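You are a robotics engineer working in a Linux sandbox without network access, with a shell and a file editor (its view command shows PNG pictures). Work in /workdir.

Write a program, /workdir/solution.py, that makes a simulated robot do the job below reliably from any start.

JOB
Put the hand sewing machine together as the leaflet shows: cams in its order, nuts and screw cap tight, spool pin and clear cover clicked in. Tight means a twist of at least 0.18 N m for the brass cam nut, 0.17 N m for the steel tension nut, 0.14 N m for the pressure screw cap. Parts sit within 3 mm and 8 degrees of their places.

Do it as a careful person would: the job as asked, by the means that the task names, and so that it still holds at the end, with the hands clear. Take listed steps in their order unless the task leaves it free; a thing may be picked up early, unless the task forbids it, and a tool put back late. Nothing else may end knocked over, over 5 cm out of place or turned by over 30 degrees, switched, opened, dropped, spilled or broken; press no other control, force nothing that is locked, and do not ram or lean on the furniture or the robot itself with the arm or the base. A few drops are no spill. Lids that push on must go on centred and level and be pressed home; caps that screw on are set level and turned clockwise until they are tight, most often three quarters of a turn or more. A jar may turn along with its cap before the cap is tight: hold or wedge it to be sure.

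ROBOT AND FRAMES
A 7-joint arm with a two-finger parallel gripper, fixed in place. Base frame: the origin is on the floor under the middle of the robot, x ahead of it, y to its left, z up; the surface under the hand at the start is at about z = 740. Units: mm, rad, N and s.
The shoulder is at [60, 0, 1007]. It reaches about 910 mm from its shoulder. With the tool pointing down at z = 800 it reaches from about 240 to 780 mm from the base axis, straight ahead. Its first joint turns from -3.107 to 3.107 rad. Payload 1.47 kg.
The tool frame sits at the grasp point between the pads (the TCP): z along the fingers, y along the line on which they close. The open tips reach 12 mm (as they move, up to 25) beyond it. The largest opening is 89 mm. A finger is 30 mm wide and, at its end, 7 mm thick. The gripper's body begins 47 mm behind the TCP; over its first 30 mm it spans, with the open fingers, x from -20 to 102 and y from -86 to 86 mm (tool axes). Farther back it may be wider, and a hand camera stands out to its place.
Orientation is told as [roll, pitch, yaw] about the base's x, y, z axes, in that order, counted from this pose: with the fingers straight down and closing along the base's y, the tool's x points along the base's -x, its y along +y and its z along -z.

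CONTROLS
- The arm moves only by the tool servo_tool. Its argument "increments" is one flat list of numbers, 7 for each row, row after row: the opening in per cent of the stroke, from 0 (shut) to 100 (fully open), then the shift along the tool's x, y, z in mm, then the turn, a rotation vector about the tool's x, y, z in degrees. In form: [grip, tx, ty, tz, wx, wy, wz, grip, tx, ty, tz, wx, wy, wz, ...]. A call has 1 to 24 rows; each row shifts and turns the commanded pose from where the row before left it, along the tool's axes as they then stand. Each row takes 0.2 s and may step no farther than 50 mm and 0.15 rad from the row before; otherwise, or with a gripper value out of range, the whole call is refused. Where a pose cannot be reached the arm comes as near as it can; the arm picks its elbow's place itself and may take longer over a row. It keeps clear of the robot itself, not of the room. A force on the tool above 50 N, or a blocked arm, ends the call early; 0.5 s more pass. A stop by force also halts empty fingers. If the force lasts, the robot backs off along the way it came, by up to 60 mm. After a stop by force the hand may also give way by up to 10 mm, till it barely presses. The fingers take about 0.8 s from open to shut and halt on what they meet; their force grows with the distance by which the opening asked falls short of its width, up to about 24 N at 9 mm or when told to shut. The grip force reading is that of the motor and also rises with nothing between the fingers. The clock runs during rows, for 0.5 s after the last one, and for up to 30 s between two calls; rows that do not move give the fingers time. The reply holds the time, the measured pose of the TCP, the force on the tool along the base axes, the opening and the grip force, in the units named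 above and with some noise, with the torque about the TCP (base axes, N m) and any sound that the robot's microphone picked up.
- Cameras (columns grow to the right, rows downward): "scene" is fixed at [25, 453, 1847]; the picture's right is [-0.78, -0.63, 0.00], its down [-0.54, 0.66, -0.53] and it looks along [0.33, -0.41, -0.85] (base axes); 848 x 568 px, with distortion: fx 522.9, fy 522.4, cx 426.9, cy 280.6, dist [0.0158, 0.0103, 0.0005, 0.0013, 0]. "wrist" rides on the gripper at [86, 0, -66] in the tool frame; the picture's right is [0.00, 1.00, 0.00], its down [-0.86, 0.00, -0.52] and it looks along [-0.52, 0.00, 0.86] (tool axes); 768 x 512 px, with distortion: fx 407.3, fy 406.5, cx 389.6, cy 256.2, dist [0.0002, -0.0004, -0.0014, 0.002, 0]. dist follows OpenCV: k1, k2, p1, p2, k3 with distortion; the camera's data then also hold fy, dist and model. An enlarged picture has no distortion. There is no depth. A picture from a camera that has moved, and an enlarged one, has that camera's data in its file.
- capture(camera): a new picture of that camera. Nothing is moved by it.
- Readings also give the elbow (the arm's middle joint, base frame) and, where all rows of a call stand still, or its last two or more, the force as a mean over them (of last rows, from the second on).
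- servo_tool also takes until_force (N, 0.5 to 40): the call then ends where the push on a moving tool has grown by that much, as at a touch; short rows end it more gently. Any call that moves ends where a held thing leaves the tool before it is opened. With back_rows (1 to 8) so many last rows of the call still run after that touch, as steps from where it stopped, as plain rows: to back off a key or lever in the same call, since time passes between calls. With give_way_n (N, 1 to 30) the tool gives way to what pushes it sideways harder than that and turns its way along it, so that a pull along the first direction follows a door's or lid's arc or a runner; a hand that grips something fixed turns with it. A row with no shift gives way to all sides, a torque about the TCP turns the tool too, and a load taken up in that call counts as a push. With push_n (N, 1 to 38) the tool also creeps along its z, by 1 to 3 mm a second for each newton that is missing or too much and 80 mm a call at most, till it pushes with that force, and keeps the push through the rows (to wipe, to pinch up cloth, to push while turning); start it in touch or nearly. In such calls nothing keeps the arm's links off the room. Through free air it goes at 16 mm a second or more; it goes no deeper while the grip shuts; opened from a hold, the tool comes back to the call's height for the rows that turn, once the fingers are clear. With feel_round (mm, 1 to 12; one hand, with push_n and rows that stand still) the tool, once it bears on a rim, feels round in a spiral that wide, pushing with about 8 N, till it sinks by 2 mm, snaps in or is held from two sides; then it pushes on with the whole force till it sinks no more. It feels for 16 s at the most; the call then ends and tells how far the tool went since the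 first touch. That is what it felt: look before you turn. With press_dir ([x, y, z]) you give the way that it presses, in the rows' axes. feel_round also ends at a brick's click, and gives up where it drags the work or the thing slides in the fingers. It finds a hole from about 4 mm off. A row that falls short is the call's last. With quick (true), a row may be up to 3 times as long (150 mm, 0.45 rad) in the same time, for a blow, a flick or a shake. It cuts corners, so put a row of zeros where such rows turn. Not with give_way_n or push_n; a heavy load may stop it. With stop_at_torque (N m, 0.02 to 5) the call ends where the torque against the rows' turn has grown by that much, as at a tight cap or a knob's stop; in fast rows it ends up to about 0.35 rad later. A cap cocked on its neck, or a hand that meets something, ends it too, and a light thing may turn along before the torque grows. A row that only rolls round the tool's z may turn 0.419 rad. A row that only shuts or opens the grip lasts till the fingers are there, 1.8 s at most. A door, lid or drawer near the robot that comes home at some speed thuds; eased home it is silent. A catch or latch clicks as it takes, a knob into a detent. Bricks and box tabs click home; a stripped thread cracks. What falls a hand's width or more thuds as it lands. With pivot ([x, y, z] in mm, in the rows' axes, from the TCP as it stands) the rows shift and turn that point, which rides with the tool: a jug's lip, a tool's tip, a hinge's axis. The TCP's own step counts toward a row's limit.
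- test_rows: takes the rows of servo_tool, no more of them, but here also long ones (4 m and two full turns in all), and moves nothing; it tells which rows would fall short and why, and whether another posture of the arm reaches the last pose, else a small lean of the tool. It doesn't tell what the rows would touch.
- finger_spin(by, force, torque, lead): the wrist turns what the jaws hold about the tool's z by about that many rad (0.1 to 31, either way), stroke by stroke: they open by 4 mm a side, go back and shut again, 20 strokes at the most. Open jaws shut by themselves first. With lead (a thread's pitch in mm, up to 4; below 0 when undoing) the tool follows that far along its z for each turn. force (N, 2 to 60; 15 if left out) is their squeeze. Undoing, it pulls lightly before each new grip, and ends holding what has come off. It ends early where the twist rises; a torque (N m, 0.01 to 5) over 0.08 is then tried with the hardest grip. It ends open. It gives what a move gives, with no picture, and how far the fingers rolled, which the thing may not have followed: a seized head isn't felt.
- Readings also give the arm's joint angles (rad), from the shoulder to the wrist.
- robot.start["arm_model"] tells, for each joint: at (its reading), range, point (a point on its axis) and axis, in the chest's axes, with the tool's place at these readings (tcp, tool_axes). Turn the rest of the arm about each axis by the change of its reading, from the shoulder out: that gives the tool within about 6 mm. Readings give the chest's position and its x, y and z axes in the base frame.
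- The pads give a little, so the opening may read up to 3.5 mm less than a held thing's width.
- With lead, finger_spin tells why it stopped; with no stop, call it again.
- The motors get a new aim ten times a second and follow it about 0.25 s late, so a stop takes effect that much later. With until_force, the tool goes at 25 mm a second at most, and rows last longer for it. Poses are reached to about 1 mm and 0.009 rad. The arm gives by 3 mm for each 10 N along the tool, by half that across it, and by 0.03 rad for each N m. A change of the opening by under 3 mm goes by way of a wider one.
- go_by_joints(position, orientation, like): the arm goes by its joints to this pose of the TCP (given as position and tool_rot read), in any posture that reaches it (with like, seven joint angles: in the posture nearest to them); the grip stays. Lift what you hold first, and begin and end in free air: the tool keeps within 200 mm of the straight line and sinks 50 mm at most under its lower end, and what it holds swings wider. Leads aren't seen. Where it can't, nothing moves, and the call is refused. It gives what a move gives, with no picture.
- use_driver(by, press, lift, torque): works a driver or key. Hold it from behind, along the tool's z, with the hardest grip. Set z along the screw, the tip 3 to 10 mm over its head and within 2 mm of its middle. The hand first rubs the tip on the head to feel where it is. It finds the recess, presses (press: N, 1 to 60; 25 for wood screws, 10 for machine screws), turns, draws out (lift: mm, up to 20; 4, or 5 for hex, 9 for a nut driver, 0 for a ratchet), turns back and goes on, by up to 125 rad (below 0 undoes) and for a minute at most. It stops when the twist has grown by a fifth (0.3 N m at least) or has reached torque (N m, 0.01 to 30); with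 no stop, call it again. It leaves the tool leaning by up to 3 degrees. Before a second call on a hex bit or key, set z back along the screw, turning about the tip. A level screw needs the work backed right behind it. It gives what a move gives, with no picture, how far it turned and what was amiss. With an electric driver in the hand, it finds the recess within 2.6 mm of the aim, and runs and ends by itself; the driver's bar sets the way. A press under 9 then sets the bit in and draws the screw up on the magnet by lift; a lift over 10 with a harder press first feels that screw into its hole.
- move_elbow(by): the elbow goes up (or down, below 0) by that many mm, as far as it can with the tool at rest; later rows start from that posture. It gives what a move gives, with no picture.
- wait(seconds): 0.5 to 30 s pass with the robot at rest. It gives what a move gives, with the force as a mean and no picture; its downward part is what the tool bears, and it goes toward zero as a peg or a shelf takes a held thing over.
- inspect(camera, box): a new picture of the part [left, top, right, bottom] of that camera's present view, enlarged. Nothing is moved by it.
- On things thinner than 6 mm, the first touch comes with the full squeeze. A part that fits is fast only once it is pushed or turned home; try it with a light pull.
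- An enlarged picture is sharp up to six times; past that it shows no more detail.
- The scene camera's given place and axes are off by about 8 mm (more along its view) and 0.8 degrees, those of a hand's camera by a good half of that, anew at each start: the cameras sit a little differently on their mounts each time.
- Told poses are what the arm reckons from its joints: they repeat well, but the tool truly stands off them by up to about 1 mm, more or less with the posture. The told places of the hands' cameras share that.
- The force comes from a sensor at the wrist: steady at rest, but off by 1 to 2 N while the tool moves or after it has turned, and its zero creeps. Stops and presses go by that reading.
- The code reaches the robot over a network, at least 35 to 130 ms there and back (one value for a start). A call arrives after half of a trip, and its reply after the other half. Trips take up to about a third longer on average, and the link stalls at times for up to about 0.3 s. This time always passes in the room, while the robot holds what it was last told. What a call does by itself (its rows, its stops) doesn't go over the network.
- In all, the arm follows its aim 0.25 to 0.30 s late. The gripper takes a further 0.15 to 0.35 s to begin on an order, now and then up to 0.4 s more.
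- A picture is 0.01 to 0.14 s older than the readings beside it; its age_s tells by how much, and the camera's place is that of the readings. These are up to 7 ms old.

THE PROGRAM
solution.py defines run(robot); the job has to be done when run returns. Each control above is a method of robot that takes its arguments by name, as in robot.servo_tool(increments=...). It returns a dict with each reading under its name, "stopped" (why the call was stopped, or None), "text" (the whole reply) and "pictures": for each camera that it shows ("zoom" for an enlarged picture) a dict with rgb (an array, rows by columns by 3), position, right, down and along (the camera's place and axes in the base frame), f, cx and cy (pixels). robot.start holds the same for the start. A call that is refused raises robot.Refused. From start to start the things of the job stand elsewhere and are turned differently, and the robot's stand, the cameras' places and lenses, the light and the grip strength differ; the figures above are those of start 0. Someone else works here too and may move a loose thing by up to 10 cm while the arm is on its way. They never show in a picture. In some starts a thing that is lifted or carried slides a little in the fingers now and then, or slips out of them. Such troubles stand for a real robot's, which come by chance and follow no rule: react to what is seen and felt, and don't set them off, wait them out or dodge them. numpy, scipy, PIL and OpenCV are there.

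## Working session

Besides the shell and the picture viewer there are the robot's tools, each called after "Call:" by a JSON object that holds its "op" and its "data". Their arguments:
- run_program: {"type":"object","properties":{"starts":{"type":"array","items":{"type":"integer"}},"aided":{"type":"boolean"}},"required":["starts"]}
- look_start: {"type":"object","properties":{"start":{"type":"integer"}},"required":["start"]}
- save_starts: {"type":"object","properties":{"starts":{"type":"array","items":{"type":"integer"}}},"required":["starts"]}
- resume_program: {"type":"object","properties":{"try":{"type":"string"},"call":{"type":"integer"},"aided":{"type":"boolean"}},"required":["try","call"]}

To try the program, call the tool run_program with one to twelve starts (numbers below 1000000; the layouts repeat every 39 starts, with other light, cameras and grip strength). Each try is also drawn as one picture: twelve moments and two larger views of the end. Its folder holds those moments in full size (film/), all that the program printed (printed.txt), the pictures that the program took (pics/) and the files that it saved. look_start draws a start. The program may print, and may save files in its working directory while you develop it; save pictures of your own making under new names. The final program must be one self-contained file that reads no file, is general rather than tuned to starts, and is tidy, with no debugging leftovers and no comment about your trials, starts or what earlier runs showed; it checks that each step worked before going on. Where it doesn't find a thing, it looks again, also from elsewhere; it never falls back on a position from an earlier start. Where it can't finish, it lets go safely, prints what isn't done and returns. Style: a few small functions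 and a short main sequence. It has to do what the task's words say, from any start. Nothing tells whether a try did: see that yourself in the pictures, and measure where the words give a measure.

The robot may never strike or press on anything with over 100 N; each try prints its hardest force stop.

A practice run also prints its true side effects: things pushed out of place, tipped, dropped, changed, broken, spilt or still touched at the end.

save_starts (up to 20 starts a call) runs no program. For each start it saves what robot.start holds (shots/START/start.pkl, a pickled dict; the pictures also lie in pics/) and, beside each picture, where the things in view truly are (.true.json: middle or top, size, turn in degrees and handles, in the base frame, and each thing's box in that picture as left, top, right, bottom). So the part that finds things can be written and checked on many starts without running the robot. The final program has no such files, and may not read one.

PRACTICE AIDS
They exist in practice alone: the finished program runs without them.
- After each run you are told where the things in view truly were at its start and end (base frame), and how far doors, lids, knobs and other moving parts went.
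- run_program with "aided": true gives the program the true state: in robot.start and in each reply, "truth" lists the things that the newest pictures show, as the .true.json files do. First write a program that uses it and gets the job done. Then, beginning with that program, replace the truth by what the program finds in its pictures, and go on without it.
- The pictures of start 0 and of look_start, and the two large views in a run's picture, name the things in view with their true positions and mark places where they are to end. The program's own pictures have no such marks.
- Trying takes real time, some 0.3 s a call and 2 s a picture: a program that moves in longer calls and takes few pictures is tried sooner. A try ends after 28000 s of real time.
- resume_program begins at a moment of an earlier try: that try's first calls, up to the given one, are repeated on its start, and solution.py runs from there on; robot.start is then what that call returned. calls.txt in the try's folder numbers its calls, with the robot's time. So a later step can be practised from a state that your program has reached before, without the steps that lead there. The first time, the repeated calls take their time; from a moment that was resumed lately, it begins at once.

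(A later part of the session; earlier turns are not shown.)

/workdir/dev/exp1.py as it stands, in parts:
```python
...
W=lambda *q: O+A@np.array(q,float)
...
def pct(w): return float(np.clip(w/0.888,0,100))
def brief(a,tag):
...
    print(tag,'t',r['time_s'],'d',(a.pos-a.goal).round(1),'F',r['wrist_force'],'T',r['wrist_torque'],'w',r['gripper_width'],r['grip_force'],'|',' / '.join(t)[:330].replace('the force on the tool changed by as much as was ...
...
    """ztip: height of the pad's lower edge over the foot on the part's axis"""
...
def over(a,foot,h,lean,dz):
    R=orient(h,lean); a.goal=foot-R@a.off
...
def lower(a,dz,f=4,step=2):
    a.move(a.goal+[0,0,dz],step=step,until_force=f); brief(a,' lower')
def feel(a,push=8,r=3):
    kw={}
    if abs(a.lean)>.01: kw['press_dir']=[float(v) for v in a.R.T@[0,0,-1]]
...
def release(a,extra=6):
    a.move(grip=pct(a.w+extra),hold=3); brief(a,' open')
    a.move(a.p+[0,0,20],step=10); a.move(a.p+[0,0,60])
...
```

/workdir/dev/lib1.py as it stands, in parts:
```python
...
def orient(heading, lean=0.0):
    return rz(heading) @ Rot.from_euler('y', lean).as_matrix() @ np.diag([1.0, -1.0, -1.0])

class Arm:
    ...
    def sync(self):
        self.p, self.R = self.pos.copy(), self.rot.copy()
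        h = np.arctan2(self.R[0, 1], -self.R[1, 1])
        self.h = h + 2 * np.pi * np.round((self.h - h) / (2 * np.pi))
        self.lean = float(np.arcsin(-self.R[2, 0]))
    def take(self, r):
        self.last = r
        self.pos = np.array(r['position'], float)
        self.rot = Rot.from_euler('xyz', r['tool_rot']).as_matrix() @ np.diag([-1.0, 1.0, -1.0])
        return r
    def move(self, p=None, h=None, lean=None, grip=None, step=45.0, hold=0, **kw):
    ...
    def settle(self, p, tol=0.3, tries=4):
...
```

View /workdir/v/a.jpg

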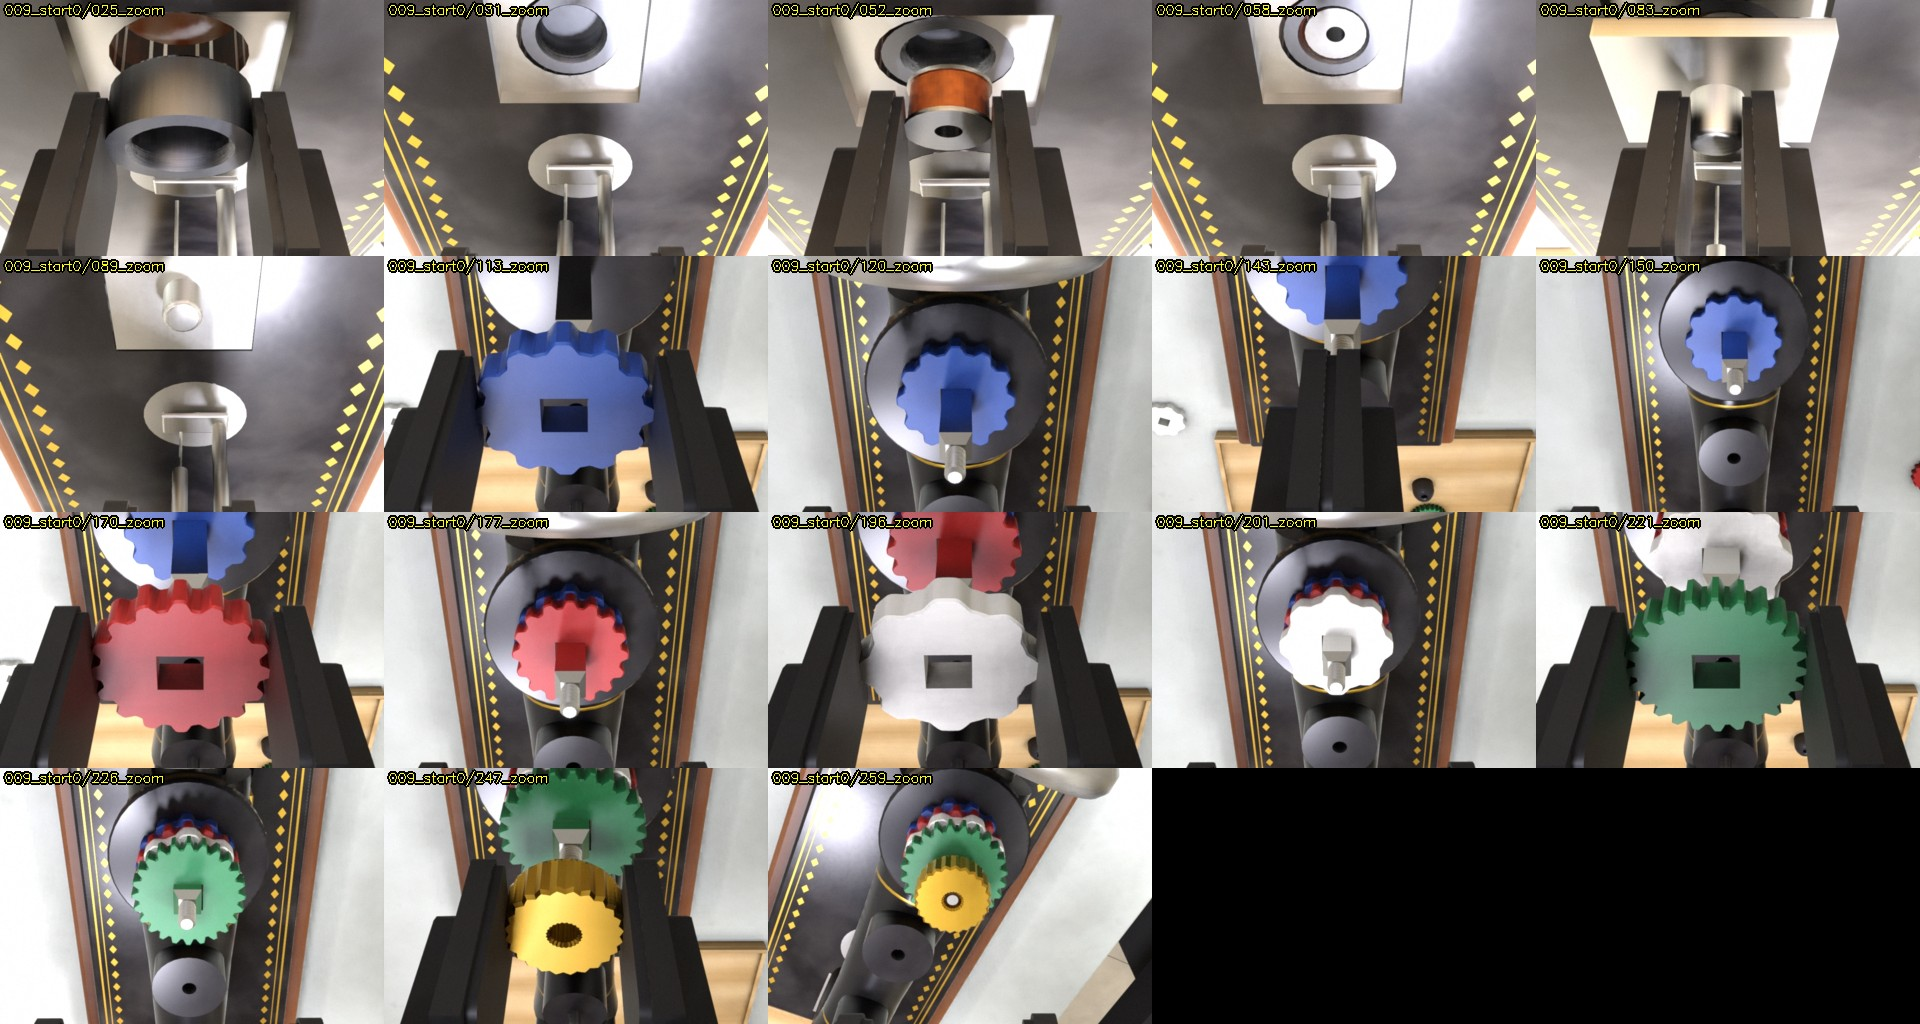

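```bash
cd /workdir; cat > dev/exp2.py <<'EOF'
import time, collections
class Timed:
    def __init__(s,r): s.r=r; s.start=r.start; s.T=collections.defaultdict(lambda:[0,0.,0.]); s.t=0; s.truth={}
    def __getattr__(s,n):
        def f(**k):
            t=time.time(); r=getattr(s.r,n)(**k); key=n+('_c' if len(k)>1 and n=='servo_tool' else '')
            e=s.T[key]; e[0]+=1; e[1]+=time.time()-t
            if 'time_s' in r: e[2]+=r['time_s']-s.t; s.t=r['time_s']
            for th in r.get('truth',[]): s.truth[th['name']]=th
            return r
        return f
def roll(a,ang,per,**kw):
    n=int(np.ceil(abs(ang)/per)); r=a.take(a.robot.servo_tool(increments=[a.grip,0,0,0,0,0,float(np.degrees(ang/n))]*n,**kw))
    a.h-=ang
    if r['stopped']: a.h=np.arctan2(a.pos[1],a.pos[0]-60)-r['joint angles'][6]; a.sync()
    else: a.R=orient(a.h,0)
    return r
def screw(a,w):
    tot=0
    for i in range(12):
        j=a.last['joint angles'][6]
        r=roll(a,2.6-j,0.3,stop_at_torque=0.06); tot+=r['joint angles'][6]-j; brief(a,f'  roll {tot:.2f}')
        if r['stopped']: break
        a.move(grip=pct(w+6)); roll(a,-5.2,0.41); a.move(a.p-[0,0,0.8*(i>0)]); a.move(grip=0)
    for i in range(14):
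        j=a.last['joint angles'][6]
        r=roll(a,0.04,0.04); tot+=r['joint angles'][6]-j; print(f'   {tot:.3f}',r['wrist_torque'][2],r.get('heard',''),end=';')
        if abs(r['wrist_torque'][2])>0.4: break
    print()
def at(a,name,xy):
    t=a.robot.truth.get(name)
    return xy if t is None or np.hypot(*(np.array(t['centre'][:2])-xy))<3 else t['centre'][:2]
def run(robot):
    a = Arm(Timed(robot)); t0=time.time()
    a.settle=lambda p,tol=0.3: Arm.settle(a,p,0.6,2)
    print('cover'); pick(a,at(a,'clear cam cover',(455,-481.6)),749,54,38,-1.57,tall=25)
    over(a,W(120.3,0,224),-1.571,0,58); lower(a,5,5,5); lower(a,-2,3,1); feel(a,25); release(a)
    for k,xy in enumerate([(327,-398),(391,-398)]):
        print('disc'); pick(a,xy,756,28,-2,0)
        over(a,W(-8.7,0,225+4.5*k),-1.571,0,42-4.5*k); lower(a,-1,6,3); release(a)
    print('cup'); pick(a,at(a,'spring cup',(401,228)),749,23.5,3,1.57,tall=5)
    over(a,W(-8.7,0,234),1.571,0,33); lower(a,-1,6,3); release(a)
    print('snut'); pick(a,at(a,'steel tension nut',(535,-575)),740,24.5,3,-0.88)
    over(a,W(-8.7,0,250),1.571,0,17); lower(a,-1,3); feel(a); screw(a,24.5); release(a)
    print('cap'); pick(a,at(a,'pressure screw cap',(485,378)),740,24.5,10,0.7,tall=5)
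    over(a,W(-68.7,0,225),1.571,0,17); lower(a,-1,3); feel(a); screw(a,24.5); release(a)
    print('pin'); pick(a,(583,-481.8),749,8,55,-1.571,tall=20)
    over(a,W(53.3,0,207),1.571,0,24); lower(a,-1,3); feel(a,20); release(a)
    print('felt'); pick(a,(455.2,-397.7),756,33,-2,0)
    over(a,W(53.3,0,225),1.571,0,70); lower(a,-1,6,4); release(a)
    print('spool'); pick(a,at(a,'teal thread spool',(273.2,-445.8)),740,30,30,-1.57,tall=20)
    over(a,W(53.3,0,230),1.571,0,65); lower(a,-1,6,4); release(a)
    print('handle'); pick(a,(327,-482),761,22,-5,-1.571,tall=5)
    a.goal=W(223,-58,140.7)-orient(-1.571)@a.off
    a.move(a.goal+[0,-58,220]); a.move(a.goal+[0,-58,0]); a.settle(a.goal+[0,-58,0]); brief(a,' over')
    a.robot.inspect(camera='wrist',box=[234,250,534,450]); a.robot.capture(camera='wrist')
    a.move(a.goal+[0,3,0],step=3,until_force=8); brief(a,' slide'); release(a)
    a.move([a.p[0],a.p[1],1150]); a.robot.inspect(camera='scene', box=[310,160,550,350])
    print({k:np.round(v,1).tolist() for k,v in a.robot.T.items()},time.time()-t0)
EOF
cat dev/lib1.py dev/exp1.py dev/exp2.py > solution.py
```

```text
(no output)
```

Call:
{"op": "run_program", "data": {"starts": [0,39], "aided": true}}

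```text
start 0: the program crashed; ended at 129 s after 78 calls; force stops 0; side effects: none; picture: runs/010_start0/film.png
truly, at the start (base frame, mm): bobbin case middle [272.0, 218.0, 747.0], turned 106.0 degrees; orange bobbin middle [288.0, 344.0, 746.0], turned 146.0 degrees; bobbin cover plate middle [519.0, 198.0, 758.0], turned -90.0 degrees; blue stitch cam middle [455.0, 282.0, 753.0], turned -90.0 degrees; yellow stitch cam middle [401.0, 386.0, 744.0], turned 176.0 degrees; red stitch cam middle [274.0, 57.0, 744.0], turned 40.0 degrees; white stitch cam middle [668.0, 129.0, 744.0], turned -24.0 degrees; green stitch cam middle [391.0, 282.0, 753.0], turned -90.0 degrees; tension disc middle [327.0, -398.0, 758.0], turned -90.0 degrees; tension disc middle [391.0, -398.0, 758.0], turned -90.0 degrees; spring cup middle [401.0, 228.0, 757.0], turned -7.0 degrees; red spool felt middle [455.0, -398.0, 758.0], turned -90.0 degrees; teal thread spool middle [273.0, -446.0, 768.0], turned 131.0 degrees; wooden crank handle middle [327.0, -482.0, 761.0], turned 91.0 degrees; brass cam nut middle [624.0, -260.0, 747.0], turned 11.0 degrees; clear cam cover middle [455.0, -482.0, 779.0], turned -90.0 degrees
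truly, at the end (base frame, mm): bobbin case middle [272.0, 218.0, 747.0], turned 106.0 degrees; orange bobbin middle [288.0, 344.0, 746.0], turned 146.0 degrees; bobbin cover plate middle [519.0, 198.0, 758.0], turned -90.0 degrees; blue stitch cam middle [455.0, 282.0, 753.0], turned -90.0 degrees; yellow stitch cam middle [401.0, 386.0, 744.0], turned 176.0 degrees; red stitch cam middle [274.0, 57.0, 744.0], turned 40.0 degrees; white stitch cam middle [668.0, 129.0, 744.0], turned -24.0 degrees; green stitch cam middle [391.0, 282.0, 753.0], turned -90.0 degrees; tension disc middle [485.0, -58.0, 967.0], turned 174.0 degrees; tension disc middle [486.0, -58.0, 972.0], turned 180.0 degrees; spring cup middle [485.0, -58.0, 983.0], turned -10.0 degrees; red spool felt middle [455.0, -398.0, 758.0], turned -90.0 degrees; teal thread spool middle [273.0, -446.0, 768.0], turned 131.0 degrees; wooden crank handle middle [327.0, -482.0, 761.0], turned 91.0 degrees; brass cam nut middle [624.0, -260.0, 747.0], turned 11.0 degrees; clear cam cover middle [485.0, -187.0, 996.0], turned -90.0 degrees
0.05, -0.01, 0.0] w 28.1 23.6 | 
 over0 t 87.6 d [-0.3 -0.  38.2] F [-1.8, 0.7, -1.3] T [-0.11, -0.26, 0.0] w 28.1 23.9 | 
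 lower t 91.0 d [-0.1 -0.3  0.4] F [-1.0, 0.4, 2.2] T [-0.05, -0.07, 0.0] w 28.1 24.2 | 
 open t 92.9 d [-0.2 -0.3 -1.2] F [0.1, -0.2, -0.4] T [0.02, 0.02, 0.0] w 34.0 0.1 | 
cup
 down t 106.1 d [0.1 0.5 0.2] F [-0.4, -0.2, 0.1] T [0.04, -0.07, 0.0] w 34.0 0.0 | 
 shut t 107.8 d [0.  0.5 0.2] F [-0.1, 0.0, 0.3] T [0.0, -0.01, 0.0] w 23.7 23.6 | 
 lifted t 110.9 d [ -0.9   0.  331.8] F [0.2, -0.1, -0.2] T [0.02, 0.02, 0.0] w 23.7 23.2 | 
 over0 t 115.2 d [-0.3  0.1 32.7] F [0.1, 0.1, 0.6] T [-0.02, 0.02, 0.0] w 23.7 23.6 | 
 lower t 116.9 d [ 0.1 -0.1 26.8] F [-0.2, -0.4, 0.3] T [0.01, 0.04, -0.01] w 23.7 23.6 | stopped in row 5: touch
 open t 118.6 d [-0.5  0.6 27.1] F [0.2, -0.4, -0.1] T [0.06, 0.02, 0.0] w 30.0 0.1 | 
snut
Traceback (most recent call last):
  File "solution.py", line 131, in run
    print('snut'); pick(a,at(a,'steel tension nut',(535,-575)),740,24.5,3,-0.88)
                   ~~~~^^^^^^^^^^^^^^^^^^^^^^^^^^^^^^^^^^^^^^^^^^^^^^^^^^^^^^^^^
  File "solution.py", line 70, in pick
    a.move(p+[0,0,70]); a.move(p+[0,0,10+tall],step=20); a.settle(p+[0,0,10+tall],0.4); a.move(p,step=4,until_force=5); brief(a,' down')
                                                         ~~~~~~~~^^^^^^^^^^^^^^^^^^^^^
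  File "solution.py", line 123, in <lambda>
    a.settle=lambda p,tol=0.3: Arm.settle(a,p,0.6,2)
                               ~~~~~~~~~~^^^^^^^^^^^
  File "solution.py", line 54, in settle
    self.take(self.robot.servo_tool(increments=[self.grip, *map(float, self.R.T @ e * k), *map(float, np.degrees(w * k))] + [self.grip, 0, 0, 0, 0, 0, 0]))
              ~~~~~~~~~~~~~~~~~~~~~^^^^^^^^^^^^^^^^^^^^^^^^^^^^^^^^^^^^^^^^^^^^^^^^^^^^^^^^^^^^^^^^^^^^^^^^^^^^^^^^^^^^^^^^^^^^^^^^^^^^^^^^^^^^^^^^^^^^^^^
  File "solution.py", line 94, in f
    t=time.time(); r=getattr(s.r,n)(**k); key=n+('_c' if len(k)>1 and n=='servo_tool' else '')
                     ~~~~~~~~~~~~~~^^^^^
Refused: row 1 steps farther than a row can; nothing moved

start 39: the program crashed; ended at 125 s after 86 calls; force stops 0; side effects: none; picture: runs/010_start39/film.png
truly, at the start (base frame, mm): bobbin case middle [272.0, 218.0, 747.0], turned 106.0 degrees; orange bobbin middle [288.0, 344.0, 746.0], turned 146.0 degrees; bobbin cover plate middle [519.0, 198.0, 758.0], turned -90.0 degrees; blue stitch cam middle [455.0, 282.0, 753.0], turned -90.0 degrees; yellow stitch cam middle [401.0, 386.0, 744.0], turned 176.0 degrees; red stitch cam middle [274.0, 57.0, 744.0], turned 40.0 degrees; white stitch cam middle [668.0, 129.0, 744.0], turned -24.0 degrees; green stitch cam middle [391.0, 282.0, 753.0], turned -90.0 degrees; tension disc middle [327.0, -398.0, 758.0], turned -90.0 degrees; tension disc middle [391.0, -398.0, 758.0], turned -90.0 degrees; spring cup middle [401.0, 228.0, 757.0], turned -7.0 degrees; red spool felt middle [455.0, -398.0, 758.0], turned -90.0 degrees; teal thread spool middle [273.0, -446.0, 768.0], turned 131.0 degrees; wooden crank handle middle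 [327.0, -482.0, 761.0], turned 91.0 degrees; clear cam cover middle [455.0, -482.0, 779.0], turned -90.0 degrees; steel tension nut middle [535.0, -575.0, 747.0], turned -6.0 degrees
truly, at the end (base frame, mm): bobbin case middle [272.0, 218.0, 747.0], turned 106.0 degrees; orange bobbin middle [288.0, 344.0, 746.0], turned 146.0 degrees; bobbin cover plate middle [519.0, 198.0, 758.0], turned -90.0 degrees; blue stitch cam middle [455.0, 282.0, 753.0], turned -90.0 degrees; yellow stitch cam middle [401.0, 386.0, 744.0], turned 176.0 degrees; red stitch cam middle [274.0, 57.0, 744.0], turned 40.0 degrees; white stitch cam middle [668.0, 129.0, 744.0], turned -24.0 degrees; green stitch cam middle [391.0, 282.0, 753.0], turned -90.0 degrees; tension disc middle [485.0, -57.0, 967.0], turned -168.0 degrees; tension disc middle [485.0, -58.0, 972.0], turned -158.0 degrees; spring cup middle [486.0, -58.0, 983.0], turned -7.0 degrees; red spool felt middle [455.0, -398.0, 758.0], turned -90.0 degrees; teal thread spool middle [273.0, -446.0, 768.0], turned 131.0 degrees; wooden crank handle middle [327.0, -482.0, 761.0], turned 91.0 degrees; brass cam nut middle [624.0, -260.0, 747.0], turned 11.0 degrees; clear cam cover middle [485.0, -187.0, 996.0], turned -90.0 degrees
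3, 0.0] w 28.1 24.2 | 
 over1 t 82.1 d [-0.6  0.3 37.5] F [0.2, 0.2, -0.1] T [-0.01, 0.02, -0.01] w 28.1 23.9 | 
 lower t 83.6 d [-0.   0.6 32.1] F [-0.5, 0.2, 0.1] T [0.0, -0.02, 0.01] w 28.1 23.5 | stopped in row 4: touch
 open t 85.4 d [-0.1 -0.6 31.9] F [0.2, 0.0, 0.0] T [0.0, 0.03, 0.0] w 33.8 0.0 | 
cup
 down t 100.1 d [-0.2 -0.8 -0.4] F [-0.2, -0.4, -0.2] T [0.04, -0.03, 0.0] w 33.8 0.0 | 
 shut t 101.7 d [-0.3 -0.4 -0.4] F [-0.1, 0.0, -0.4] T [0.0, -0.02, 0.0] w 23.8 24.0 | 
 lifted t 104.7 d [ -0.2  -0.1 332.8] F [-0.1, -0.1, -0.1] T [0.01, -0.02, 0.0] w 23.8 24.1 | 
 over1 t 110.8 d [ 0.2 -0.4 33.2] F [-0.2, 0.3, 0.1] T [-0.05, -0.04, -0.01] w 23.8 23.9 | 
 lower t 114.0 d [ 0.2 -0.2  0.3] F [-1.2, -0.1, 2.5] T [0.07, -0.02, 0.0] w 23.8 24.3 | 
 open t 115.8 d [ 0.1 -0.4 -0.3] F [0.1, -0.4, -0.2] T [0.05, 0.0, -0.01] w 29.9 0.1 | 
snut
Traceback (most recent call last):
  File "solution.py", line 131, in run
    print('snut'); pick(a,at(a,'steel tension nut',(535,-575)),740,24.5,3,-0.88)
                   ~~~~^^^^^^^^^^^^^^^^^^^^^^^^^^^^^^^^^^^^^^^^^^^^^^^^^^^^^^^^^
  File "solution.py", line 70, in pick
    a.move(p+[0,0,70]); a.move(p+[0,0,10+tall],step=20); a.settle(p+[0,0,10+tall],0.4); a.move(p,step=4,until_force=5); brief(a,' down')
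                                                         ~~~~~~~~^^^^^^^^^^^^^^^^^^^^^
  File "solution.py", line 123, in <lambda>
    a.settle=lambda p,tol=0.3: Arm.settle(a,p,0.6,2)
                               ~~~~~~~~~~^^^^^^^^^^^
  File "solution.py", line 54, in settle
    self.take(self.robot.servo_tool(increments=[self.grip, *map(float, self.R.T @ e * k), *map(float, np.degrees(w * k))] + [self.grip, 0, 0, 0, 0, 0, 0]))
              ~~~~~~~~~~~~~~~~~~~~~^^^^^^^^^^^^^^^^^^^^^^^^^^^^^^^^^^^^^^^^^^^^^^^^^^^^^^^^^^^^^^^^^^^^^^^^^^^^^^^^^^^^^^^^^^^^^^^^^^^^^^^^^^^^^^^^^^^^^^^
  File "solution.py", line 94, in f
    t=time.time(); r=getattr(s.r,n)(**k); key=n+('_c' if len(k)>1 and n=='servo_tool' else '')
                     ~~~~~~~~~~~~~~^^^^^
Refused: row 1 steps farther than a row can; nothing moved
```

```bash
cd /workdir; ls runs
```

```text
003_start0
004_start0
005_start0
006_start0
007_start0
008_start0
009_start0
010_start0
010_start39
```

```bash
cd /workdir; ls; ls dev runs; cat dev/lib1.py; cat dev/exp1.py
```

```text
dev
pics
runs
shots
solution.py
start0
v
dev:
exp1.py
exp2.py
lib0.py
lib1.py
m0.py
m1.py
mont.py
p1.py
t1.py
t2.py
vis0.py
x0.npy

runs:
003_start0
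004_start0
005_start0
006_start0
007_start0
008_start0
009_start0
010_start0
010_start39
import numpy as np, cv2
from scipy.spatial.transform import Rotation as Rot
np.set_printoptions(suppress=True, precision=2)
def rz(a):
    return Rot.from_euler('z', a).as_matrix()

def orient(heading, lean=0.0):
    return rz(heading) @ Rot.from_euler('y', lean).as_matrix() @ np.diag([1.0, -1.0, -1.0])

class Arm:
    def __init__(self, robot):
        self.robot = robot
        self.take(robot.start)
        self.grip = 0.0 if self.last['grip_force'] > 10 else min(self.last['gripper_width'] / 0.888, 100.0)
        self.h = np.arctan2(self.pos[1], self.pos[0] - 60) - self.last['joint angles'][6]
        self.sync()
    def sync(self):
        self.p, self.R = self.pos.copy(), self.rot.copy()
        h = np.arctan2(self.R[0, 1], -self.R[1, 1])
        self.h = h + 2 * np.pi * np.round((self.h - h) / (2 * np.pi))
        self.lean = float(np.arcsin(-self.R[2, 0]))
    def take(self, r):
        self.last = r
        self.pos = np.array(r['position'], float)
        self.rot = Rot.from_euler('xyz', r['tool_rot']).as_matrix() @ np.diag([-1.0, 1.0, -1.0])
        return r
    def move(self, p=None, h=None, lean=None, grip=None, step=45.0, hold=0, **kw):
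        p = self.p if p is None else np.array(p, float)
        h = self.h if h is None else h; lean = self.lean if lean is None else lean
        if grip is not None: self.grip = grip
        n = max(1, int(np.ceil(max(np.linalg.norm(p - self.p) / step, np.hypot(h - self.h, lean - self.lean) / 0.135))))
        rows = []; q, S = self.p, self.R
        for t in np.arange(1, n + 1) / n:
            q2 = self.p + t * (p - self.p); S2 = orient(self.h + t * (h - self.h), self.lean + t * (lean - self.lean))
            rows.append([self.grip, *(S.T @ (q2 - q)), *np.degrees(Rot.from_matrix(S.T @ S2).as_rotvec())])
            q, S = q2, S2
        rows += [[self.grip, 0, 0, 0, 0, 0, 0]] * hold
        for i in range(0, len(rows), 24):
            r = self.take(self.robot.servo_tool(increments=[float(x) for row in rows[i:i+24] for x in row], **kw))
            if r['stopped']: break
        if r['stopped'] and "row's line" in r['stopped'] and 'give_way_n' not in kw:
            d = (p - self.p) / np.linalg.norm(p - self.p); self.p = self.p + d * ((self.pos - self.p) @ d); self.R = S
        elif r['stopped'] or np.linalg.norm(self.pos - p) > 4 or 'push_n' in kw or 'give_way_n' in kw:
            self.sync()
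        else:
            self.p, self.R, self.h, self.lean = p, S, h, lean
        return r
    def settle(self, p, tol=0.3, tries=4):
        for i in range(tries):
            e = p - self.pos; w = Rot.from_matrix(self.rot.T @ orient(self.h, self.lean)).as_rotvec()
            if np.linalg.norm(e[:2]) < tol and abs(e[2]) < 1: break
            k = 1.0 if i == 0 else 0.7
            w = w * (np.abs(w) > 0.004)
            self.take(self.robot.servo_tool(increments=[self.grip, *map(float, self.R.T @ e * k), *map(float, np.degrees(w * k))] + [self.grip, 0, 0, 0, 0, 0, 0]))
        self.p = np.array(p, float)
        return i
O=np.array([485.636,-66.155,740]); A=rz(-1.5706); MY=-1.5706
W=lambda *q: O+A@np.array(q,float)
def tip(w): return -29.8+np.sqrt(55**2-(w/2-8.5)**2)
def pct(w): return float(np.clip(w/0.888,0,100))
def brief(a,tag):
    r=a.last; t=[l for l in r['text'].split('\n')[8:] if not l.startswith(('chest','joint','elbow','stops so'))]
    print(tag,'t',r['time_s'],'d',(a.pos-a.goal).round(1),'F',r['wrist_force'],'T',r['wrist_torque'],'w',r['gripper_width'],r['grip_force'],'|',' / '.join(t)[:330].replace('the force on the tool changed by as much as was asked; the commanded pose now lies on the row\'s line, as far along as the tool got','touch'))
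def pick(a,xy,zfoot,w,ztip,h,lean=0,xa=0,gap=10,tall=0):
    """ztip: height of the pad's lower edge over the foot on the part's axis"""
    R=orient(h,lean); foot=np.array([*xy,zfoot],float)
    p=foot+[0,0,ztip]-R@[xa,0,tip(w)]
    a.goal=p
    a.move([a.p[0],a.p[1],1110]); a.move([p[0],p[1],1110],h,lean,grip=pct(w+gap))
    a.move(p+[0,0,70]); a.move(p+[0,0,10+tall],step=20); a.settle(p+[0,0,10+tall],0.4); a.move(p,step=4,until_force=5); brief(a,' down')
    a.move(grip=0,hold=1); brief(a,' shut')
    a.off=a.rot.T@(foot-a.pos)
    a.move(a.p+[0,0,30],step=15); a.move([a.p[0],a.p[1],1110]); brief(a,' lifted')
    a.w=w
def over(a,foot,h,lean,dz):
    R=orient(h,lean); a.goal=foot-R@a.off
    a.move([a.goal[0],a.goal[1],1110],h,lean); a.move(a.goal+[0,0,dz+15]); a.move(a.goal+[0,0,dz],step=8); n=a.settle(a.goal+[0,0,dz]); brief(a,f' over{n}')
    a.robot.inspect(camera='wrist',box=[234,250,534,450])
def lower(a,dz,f=4,step=2):
    a.move(a.goal+[0,0,dz],step=step,until_force=f); brief(a,' lower')
def feel(a,push=8,r=3):
    kw={}
    if abs(a.lean)>.01: kw['press_dir']=[float(v) for v in a.R.T@[0,0,-1]]
    a.take(a.robot.servo_tool(increments=[a.grip,0,0,0,0,0,0]*3,push_n=push,feel_round=r,**kw)); a.sync(); brief(a,' feel')
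def release(a,extra=6):
    a.move(grip=pct(a.w+extra),hold=3); brief(a,' open')
    a.move(a.p+[0,0,20],step=10); a.move(a.p+[0,0,60])
    a.robot.inspect(camera='wrist',box=[234,130,534,330])
```

```bash
cd /workdir; cat dev/exp2.py; cat runs/010_start0/printed.txt | cut -c1-260 | head -150
```

```text
import time, collections
class Timed:
    def __init__(s,r): s.r=r; s.start=r.start; s.T=collections.defaultdict(lambda:[0,0.,0.]); s.t=0; s.truth={}
    def __getattr__(s,n):
        def f(**k):
            t=time.time(); r=getattr(s.r,n)(**k); key=n+('_c' if len(k)>1 and n=='servo_tool' else '')
            e=s.T[key]; e[0]+=1; e[1]+=time.time()-t
            if 'time_s' in r: e[2]+=r['time_s']-s.t; s.t=r['time_s']
            for th in r.get('truth',[]): s.truth[th['name']]=th
            return r
        return f
def roll(a,ang,per,**kw):
    n=int(np.ceil(abs(ang)/per)); r=a.take(a.robot.servo_tool(increments=[a.grip,0,0,0,0,0,float(np.degrees(ang/n))]*n,**kw))
    a.h-=ang
    if r['stopped']: a.h=np.arctan2(a.pos[1],a.pos[0]-60)-r['joint angles'][6]; a.sync()
    else: a.R=orient(a.h,0)
    return r
def screw(a,w):
    tot=0
    for i in range(12):
        j=a.last['joint angles'][6]
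        r=roll(a,2.6-j,0.3,stop_at_torque=0.06); tot+=r['joint angles'][6]-j; brief(a,f'  roll {tot:.2f}')
        if r['stopped']: break
        a.move(grip=pct(w+6)); roll(a,-5.2,0.41); a.move(a.p-[0,0,0.8*(i>0)]); a.move(grip=0)
    for i in range(14):
        j=a.last['joint angles'][6]
        r=roll(a,0.04,0.04); tot+=r['joint angles'][6]-j; print(f'   {tot:.3f}',r['wrist_torque'][2],r.get('heard',''),end=';')
        if abs(r['wrist_torque'][2])>0.4: break
    print()
def at(a,name,xy):
    t=a.robot.truth.get(name)
    return xy if t is None or np.hypot(*(np.array(t['centre'][:2])-xy))<3 else t['centre'][:2]
def run(robot):
    a = Arm(Timed(robot)); t0=time.time()
    a.settle=lambda p,tol=0.3: Arm.settle(a,p,0.6,2)
    print('cover'); pick(a,at(a,'clear cam cover',(455,-481.6)),749,54,38,-1.57,tall=25)
    over(a,W(120.3,0,224),-1.571,0,58); lower(a,5,5,5); lower(a,-2,3,1); feel(a,25); release(a)
    for k,xy in enumerate([(327,-398),(391,-398)]):
        print('disc'); pick(a,xy,756,28,-2,0)
        over(a,W(-8.7,0,225+4.5*k),-1.571,0,42-4.5*k); lower(a,-1,6,3); release(a)
    print('cup'); pick(a,at(a,'spring cup',(401,228)),749,23.5,3,1.57,tall=5)
    over(a,W(-8.7,0,234),1.571,0,33); lower(a,-1,6,3); release(a)
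    print('snut'); pick(a,at(a,'steel tension nut',(535,-575)),740,24.5,3,-0.88)
    over(a,W(-8.7,0,250),1.571,0,17); lower(a,-1,3); feel(a); screw(a,24.5); release(a)
    print('cap'); pick(a,at(a,'pressure screw cap',(485,378)),740,24.5,10,0.7,tall=5)
    over(a,W(-68.7,0,225),1.571,0,17); lower(a,-1,3); feel(a); screw(a,24.5); release(a)
    print('pin'); pick(a,(583,-481.8),749,8,55,-1.571,tall=20)
    over(a,W(53.3,0,207),1.571,0,24); lower(a,-1,3); feel(a,20); release(a)
    print('felt'); pick(a,(455.2,-397.7),756,33,-2,0)
    over(a,W(53.3,0,225),1.571,0,70); lower(a,-1,6,4); release(a)
    print('spool'); pick(a,at(a,'teal thread spool',(273.2,-445.8)),740,30,30,-1.57,tall=20)
    over(a,W(53.3,0,230),1.571,0,65); lower(a,-1,6,4); release(a)
    print('handle'); pick(a,(327,-482),761,22,-5,-1.571,tall=5)
    a.goal=W(223,-58,140.7)-orient(-1.571)@a.off
    a.move(a.goal+[0,-58,220]); a.move(a.goal+[0,-58,0]); a.settle(a.goal+[0,-58,0]); brief(a,' over')
    a.robot.inspect(camera='wrist',box=[234,250,534,450]); a.robot.capture(camera='wrist')
    a.move(a.goal+[0,3,0],step=3,until_force=8); brief(a,' slide'); release(a)
    a.move([a.p[0],a.p[1],1150]); a.robot.inspect(camera='scene', box=[310,160,550,350])
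    print({k:np.round(v,1).tolist() for k,v in a.robot.T.items()},time.time()-t0)
cover
 down t 9.8 d [-0.5  0.1 -0.6] F [0.2, -0.3, 0.3] T [0.05, 0.04, 0.01] w 64.0 0.2 | 
 shut t 12.0 d [-0.4  0.3 -0.4] F [0.6, -0.1, 0.4] T [0.04, 0.09, 0.0] w 52.5 23.4 | 
 lifted t 16.0 d [  0.5   0.1 299.4] F [0.3, 0.0, -0.3] T [-0.01, 0.06, 0.0] w 52.5 23.1 | 
 over1 t 21.3 d [ 0.1  0.1 58.1] F [0.4, -0.3, -0.2] T [0.05, 0.06, 0.0] w 52.5 23.3 | 
 lower t 25.1 d [-0.5  0.9  5. ] F [0.2, -0.2, -0.4] T [0.04, 0.04, 0.01] w 52.5 23.3 | 
 lower t 27.2 d [-0.  -0.7  1.1] F [1.2, -1.9, -1.4] T [-0.04, -0.05, -0.01] w 52.5 23.2 | heard: snap / stopped in row 7: touch
 feel t 38.5 d [ 0.2 -0.7 -1.7] F [-0.4, -0.7, 0.1] T [0.0, -0.08, 0.01] w 52.5 23.5 | the tool went since the first touch: [0.0, 0.0, -2.8] / stopped in row 3: it sank and bears again, or is held from two sides; the commanded pose is now the measured one
 open t 40.0 d [ 0.2 -0.7 -1.7] F [-0.1, 0.0, -0.1] T [0.0, -0.01, 0.0] w 59.9 0.0 | 
disc
 down t 51.9 d [0.3 0.7 0.6] F [-0.3, -0.3, 0.0] T [0.05, -0.04, 0.0] w 38.1 0.1 | 
 shut t 53.3 d [0.3 0.8 0.8] F [-0.2, 0.0, -0.1] T [0.02, -0.04, 0.0] w 28.1 23.5 | 
 lifted t 56.5 d [ -1.1   0.6 331.1] F [-0.3, -0.2, -0.3] T [0.04, -0.05, 0.01] w 28.1 23.1 | 
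 over1 t 62.9 d [-0.4  0.2 42. ] F [-2.2, 1.2, -1.6] T [-0.18, -0.32, 0.0] w 28.1 24.4 | 
 lower t 64.5 d [-0.6 -0.2 36.3] F [-1.6, -0.6, -0.5] T [-0.01, 0.05, 0.0] w 28.1 23.7 | stopped in row 5: touch
 open t 66.8 d [-0.  0. 37.] F [0.0, -0.1, -0.1] T [0.01, 0.01, 0.0] w 34.0 0.1 | 
disc
 down t 77.5 d [ 0.6 -0.3  0.8] F [-0.2, -0.2, -0.2] T [0.03, -0.03, 0.0] w 38.1 0.0 | 
 shut t 78.9 d [ 0.6 -0.2  0.8] F [0.0, 0.0, -0.1] T [0.01, 0.01, 0.0] w 28.1 24.5 | 
 lifted t 82.2 d [ -0.6  -0.3 332.2] F [-0.1, 0.3, -0.1] T [-0.05, -0.01, 0.0] w 28.1 23.6 | 
 over0 t 87.6 d [-0.3 -0.  38.2] F [-1.8, 0.7, -1.3] T [-0.11, -0.26, 0.0] w 28.1 23.9 | 
 lower t 91.0 d [-0.1 -0.3  0.4] F [-1.0, 0.4, 2.2] T [-0.05, -0.07, 0.0] w 28.1 24.2 | 
 open t 92.9 d [-0.2 -0.3 -1.2] F [0.1, -0.2, -0.4] T [0.02, 0.02, 0.0] w 34.0 0.1 | 
cup
 down t 106.1 d [0.1 0.5 0.2] F [-0.4, -0.2, 0.1] T [0.04, -0.07, 0.0] w 34.0 0.0 | 
 shut t 107.8 d [0.  0.5 0.2] F [-0.1, 0.0, 0.3] T [0.0, -0.01, 0.0] w 23.7 23.6 | 
 lifted t 110.9 d [ -0.9   0.  331.8] F [0.2, -0.1, -0.2] T [0.02, 0.02, 0.0] w 23.7 23.2 | 
 over0 t 115.2 d [-0.3  0.1 32.7] F [0.1, 0.1, 0.6] T [-0.02, 0.02, 0.0] w 23.7 23.6 | 
 lower t 116.9 d [ 0.1 -0.1 26.8] F [-0.2, -0.4, 0.3] T [0.01, 0.04, -0.01] w 23.7 23.6 | stopped in row 5: touch
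 open t 118.6 d [-0.5  0.6 27.1] F [0.2, -0.4, -0.1] T [0.06, 0.02, 0.0] w 30.0 0.1 | 
snut
Traceback (most recent call last):
  File "solution.py", line 131, in run
    print('snut'); pick(a,at(a,'steel tension nut',(535,-575)),740,24.5,3,-0.88)
                   ~~~~^^^^^^^^^^^^^^^^^^^^^^^^^^^^^^^^^^^^^^^^^^^^^^^^^^^^^^^^^
  File "solution.py", line 70, in pick
    a.move(p+[0,0,70]); a.move(p+[0,0,10+tall],step=20); a.settle(p+[0,0,10+tall],0.4); a.move(p,step=4,until_force=5); brief(a,' down')
                                                         ~~~~~~~~^^^^^^^^^^^^^^^^^^^^^
  File "solution.py", line 123, in <lambda>
    a.settle=lambda p,tol=0.3: Arm.settle(a,p,0.6,2)
                               ~~~~~~~~~~^^^^^^^^^^^
  File "solution.py", line 54, in settle
    self.take(self.robot.servo_tool(increments=[self.grip, *map(float, self.R.T @ e * k), *map(float, np.degrees(w * k))] + [self.grip, 0, 0, 0, 0, 0, 0]))
              ~~~~~~~~~~~~~~~~~~~~~^^^^^^^^^^^^^^^^^^^^^^^^^^^^^^^^^^^^^^^^^^^^^^^^^^^^^^^^^^^^^^^^^^^^^^^^^^^^^^^^^^^^^^^^^^^^^^^^^^^^^^^^^^^^^^^^^^^^^^^
  File "solution.py", line 94, in f
    t=time.time(); r=getattr(s.r,n)(**k); key=n+('_c' if len(k)>1 and n=='servo_tool' else '')
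                     ~~~~~~~~~~~~~~^^^^^
Refused: row 1 steps farther than a row can; nothing moved
```

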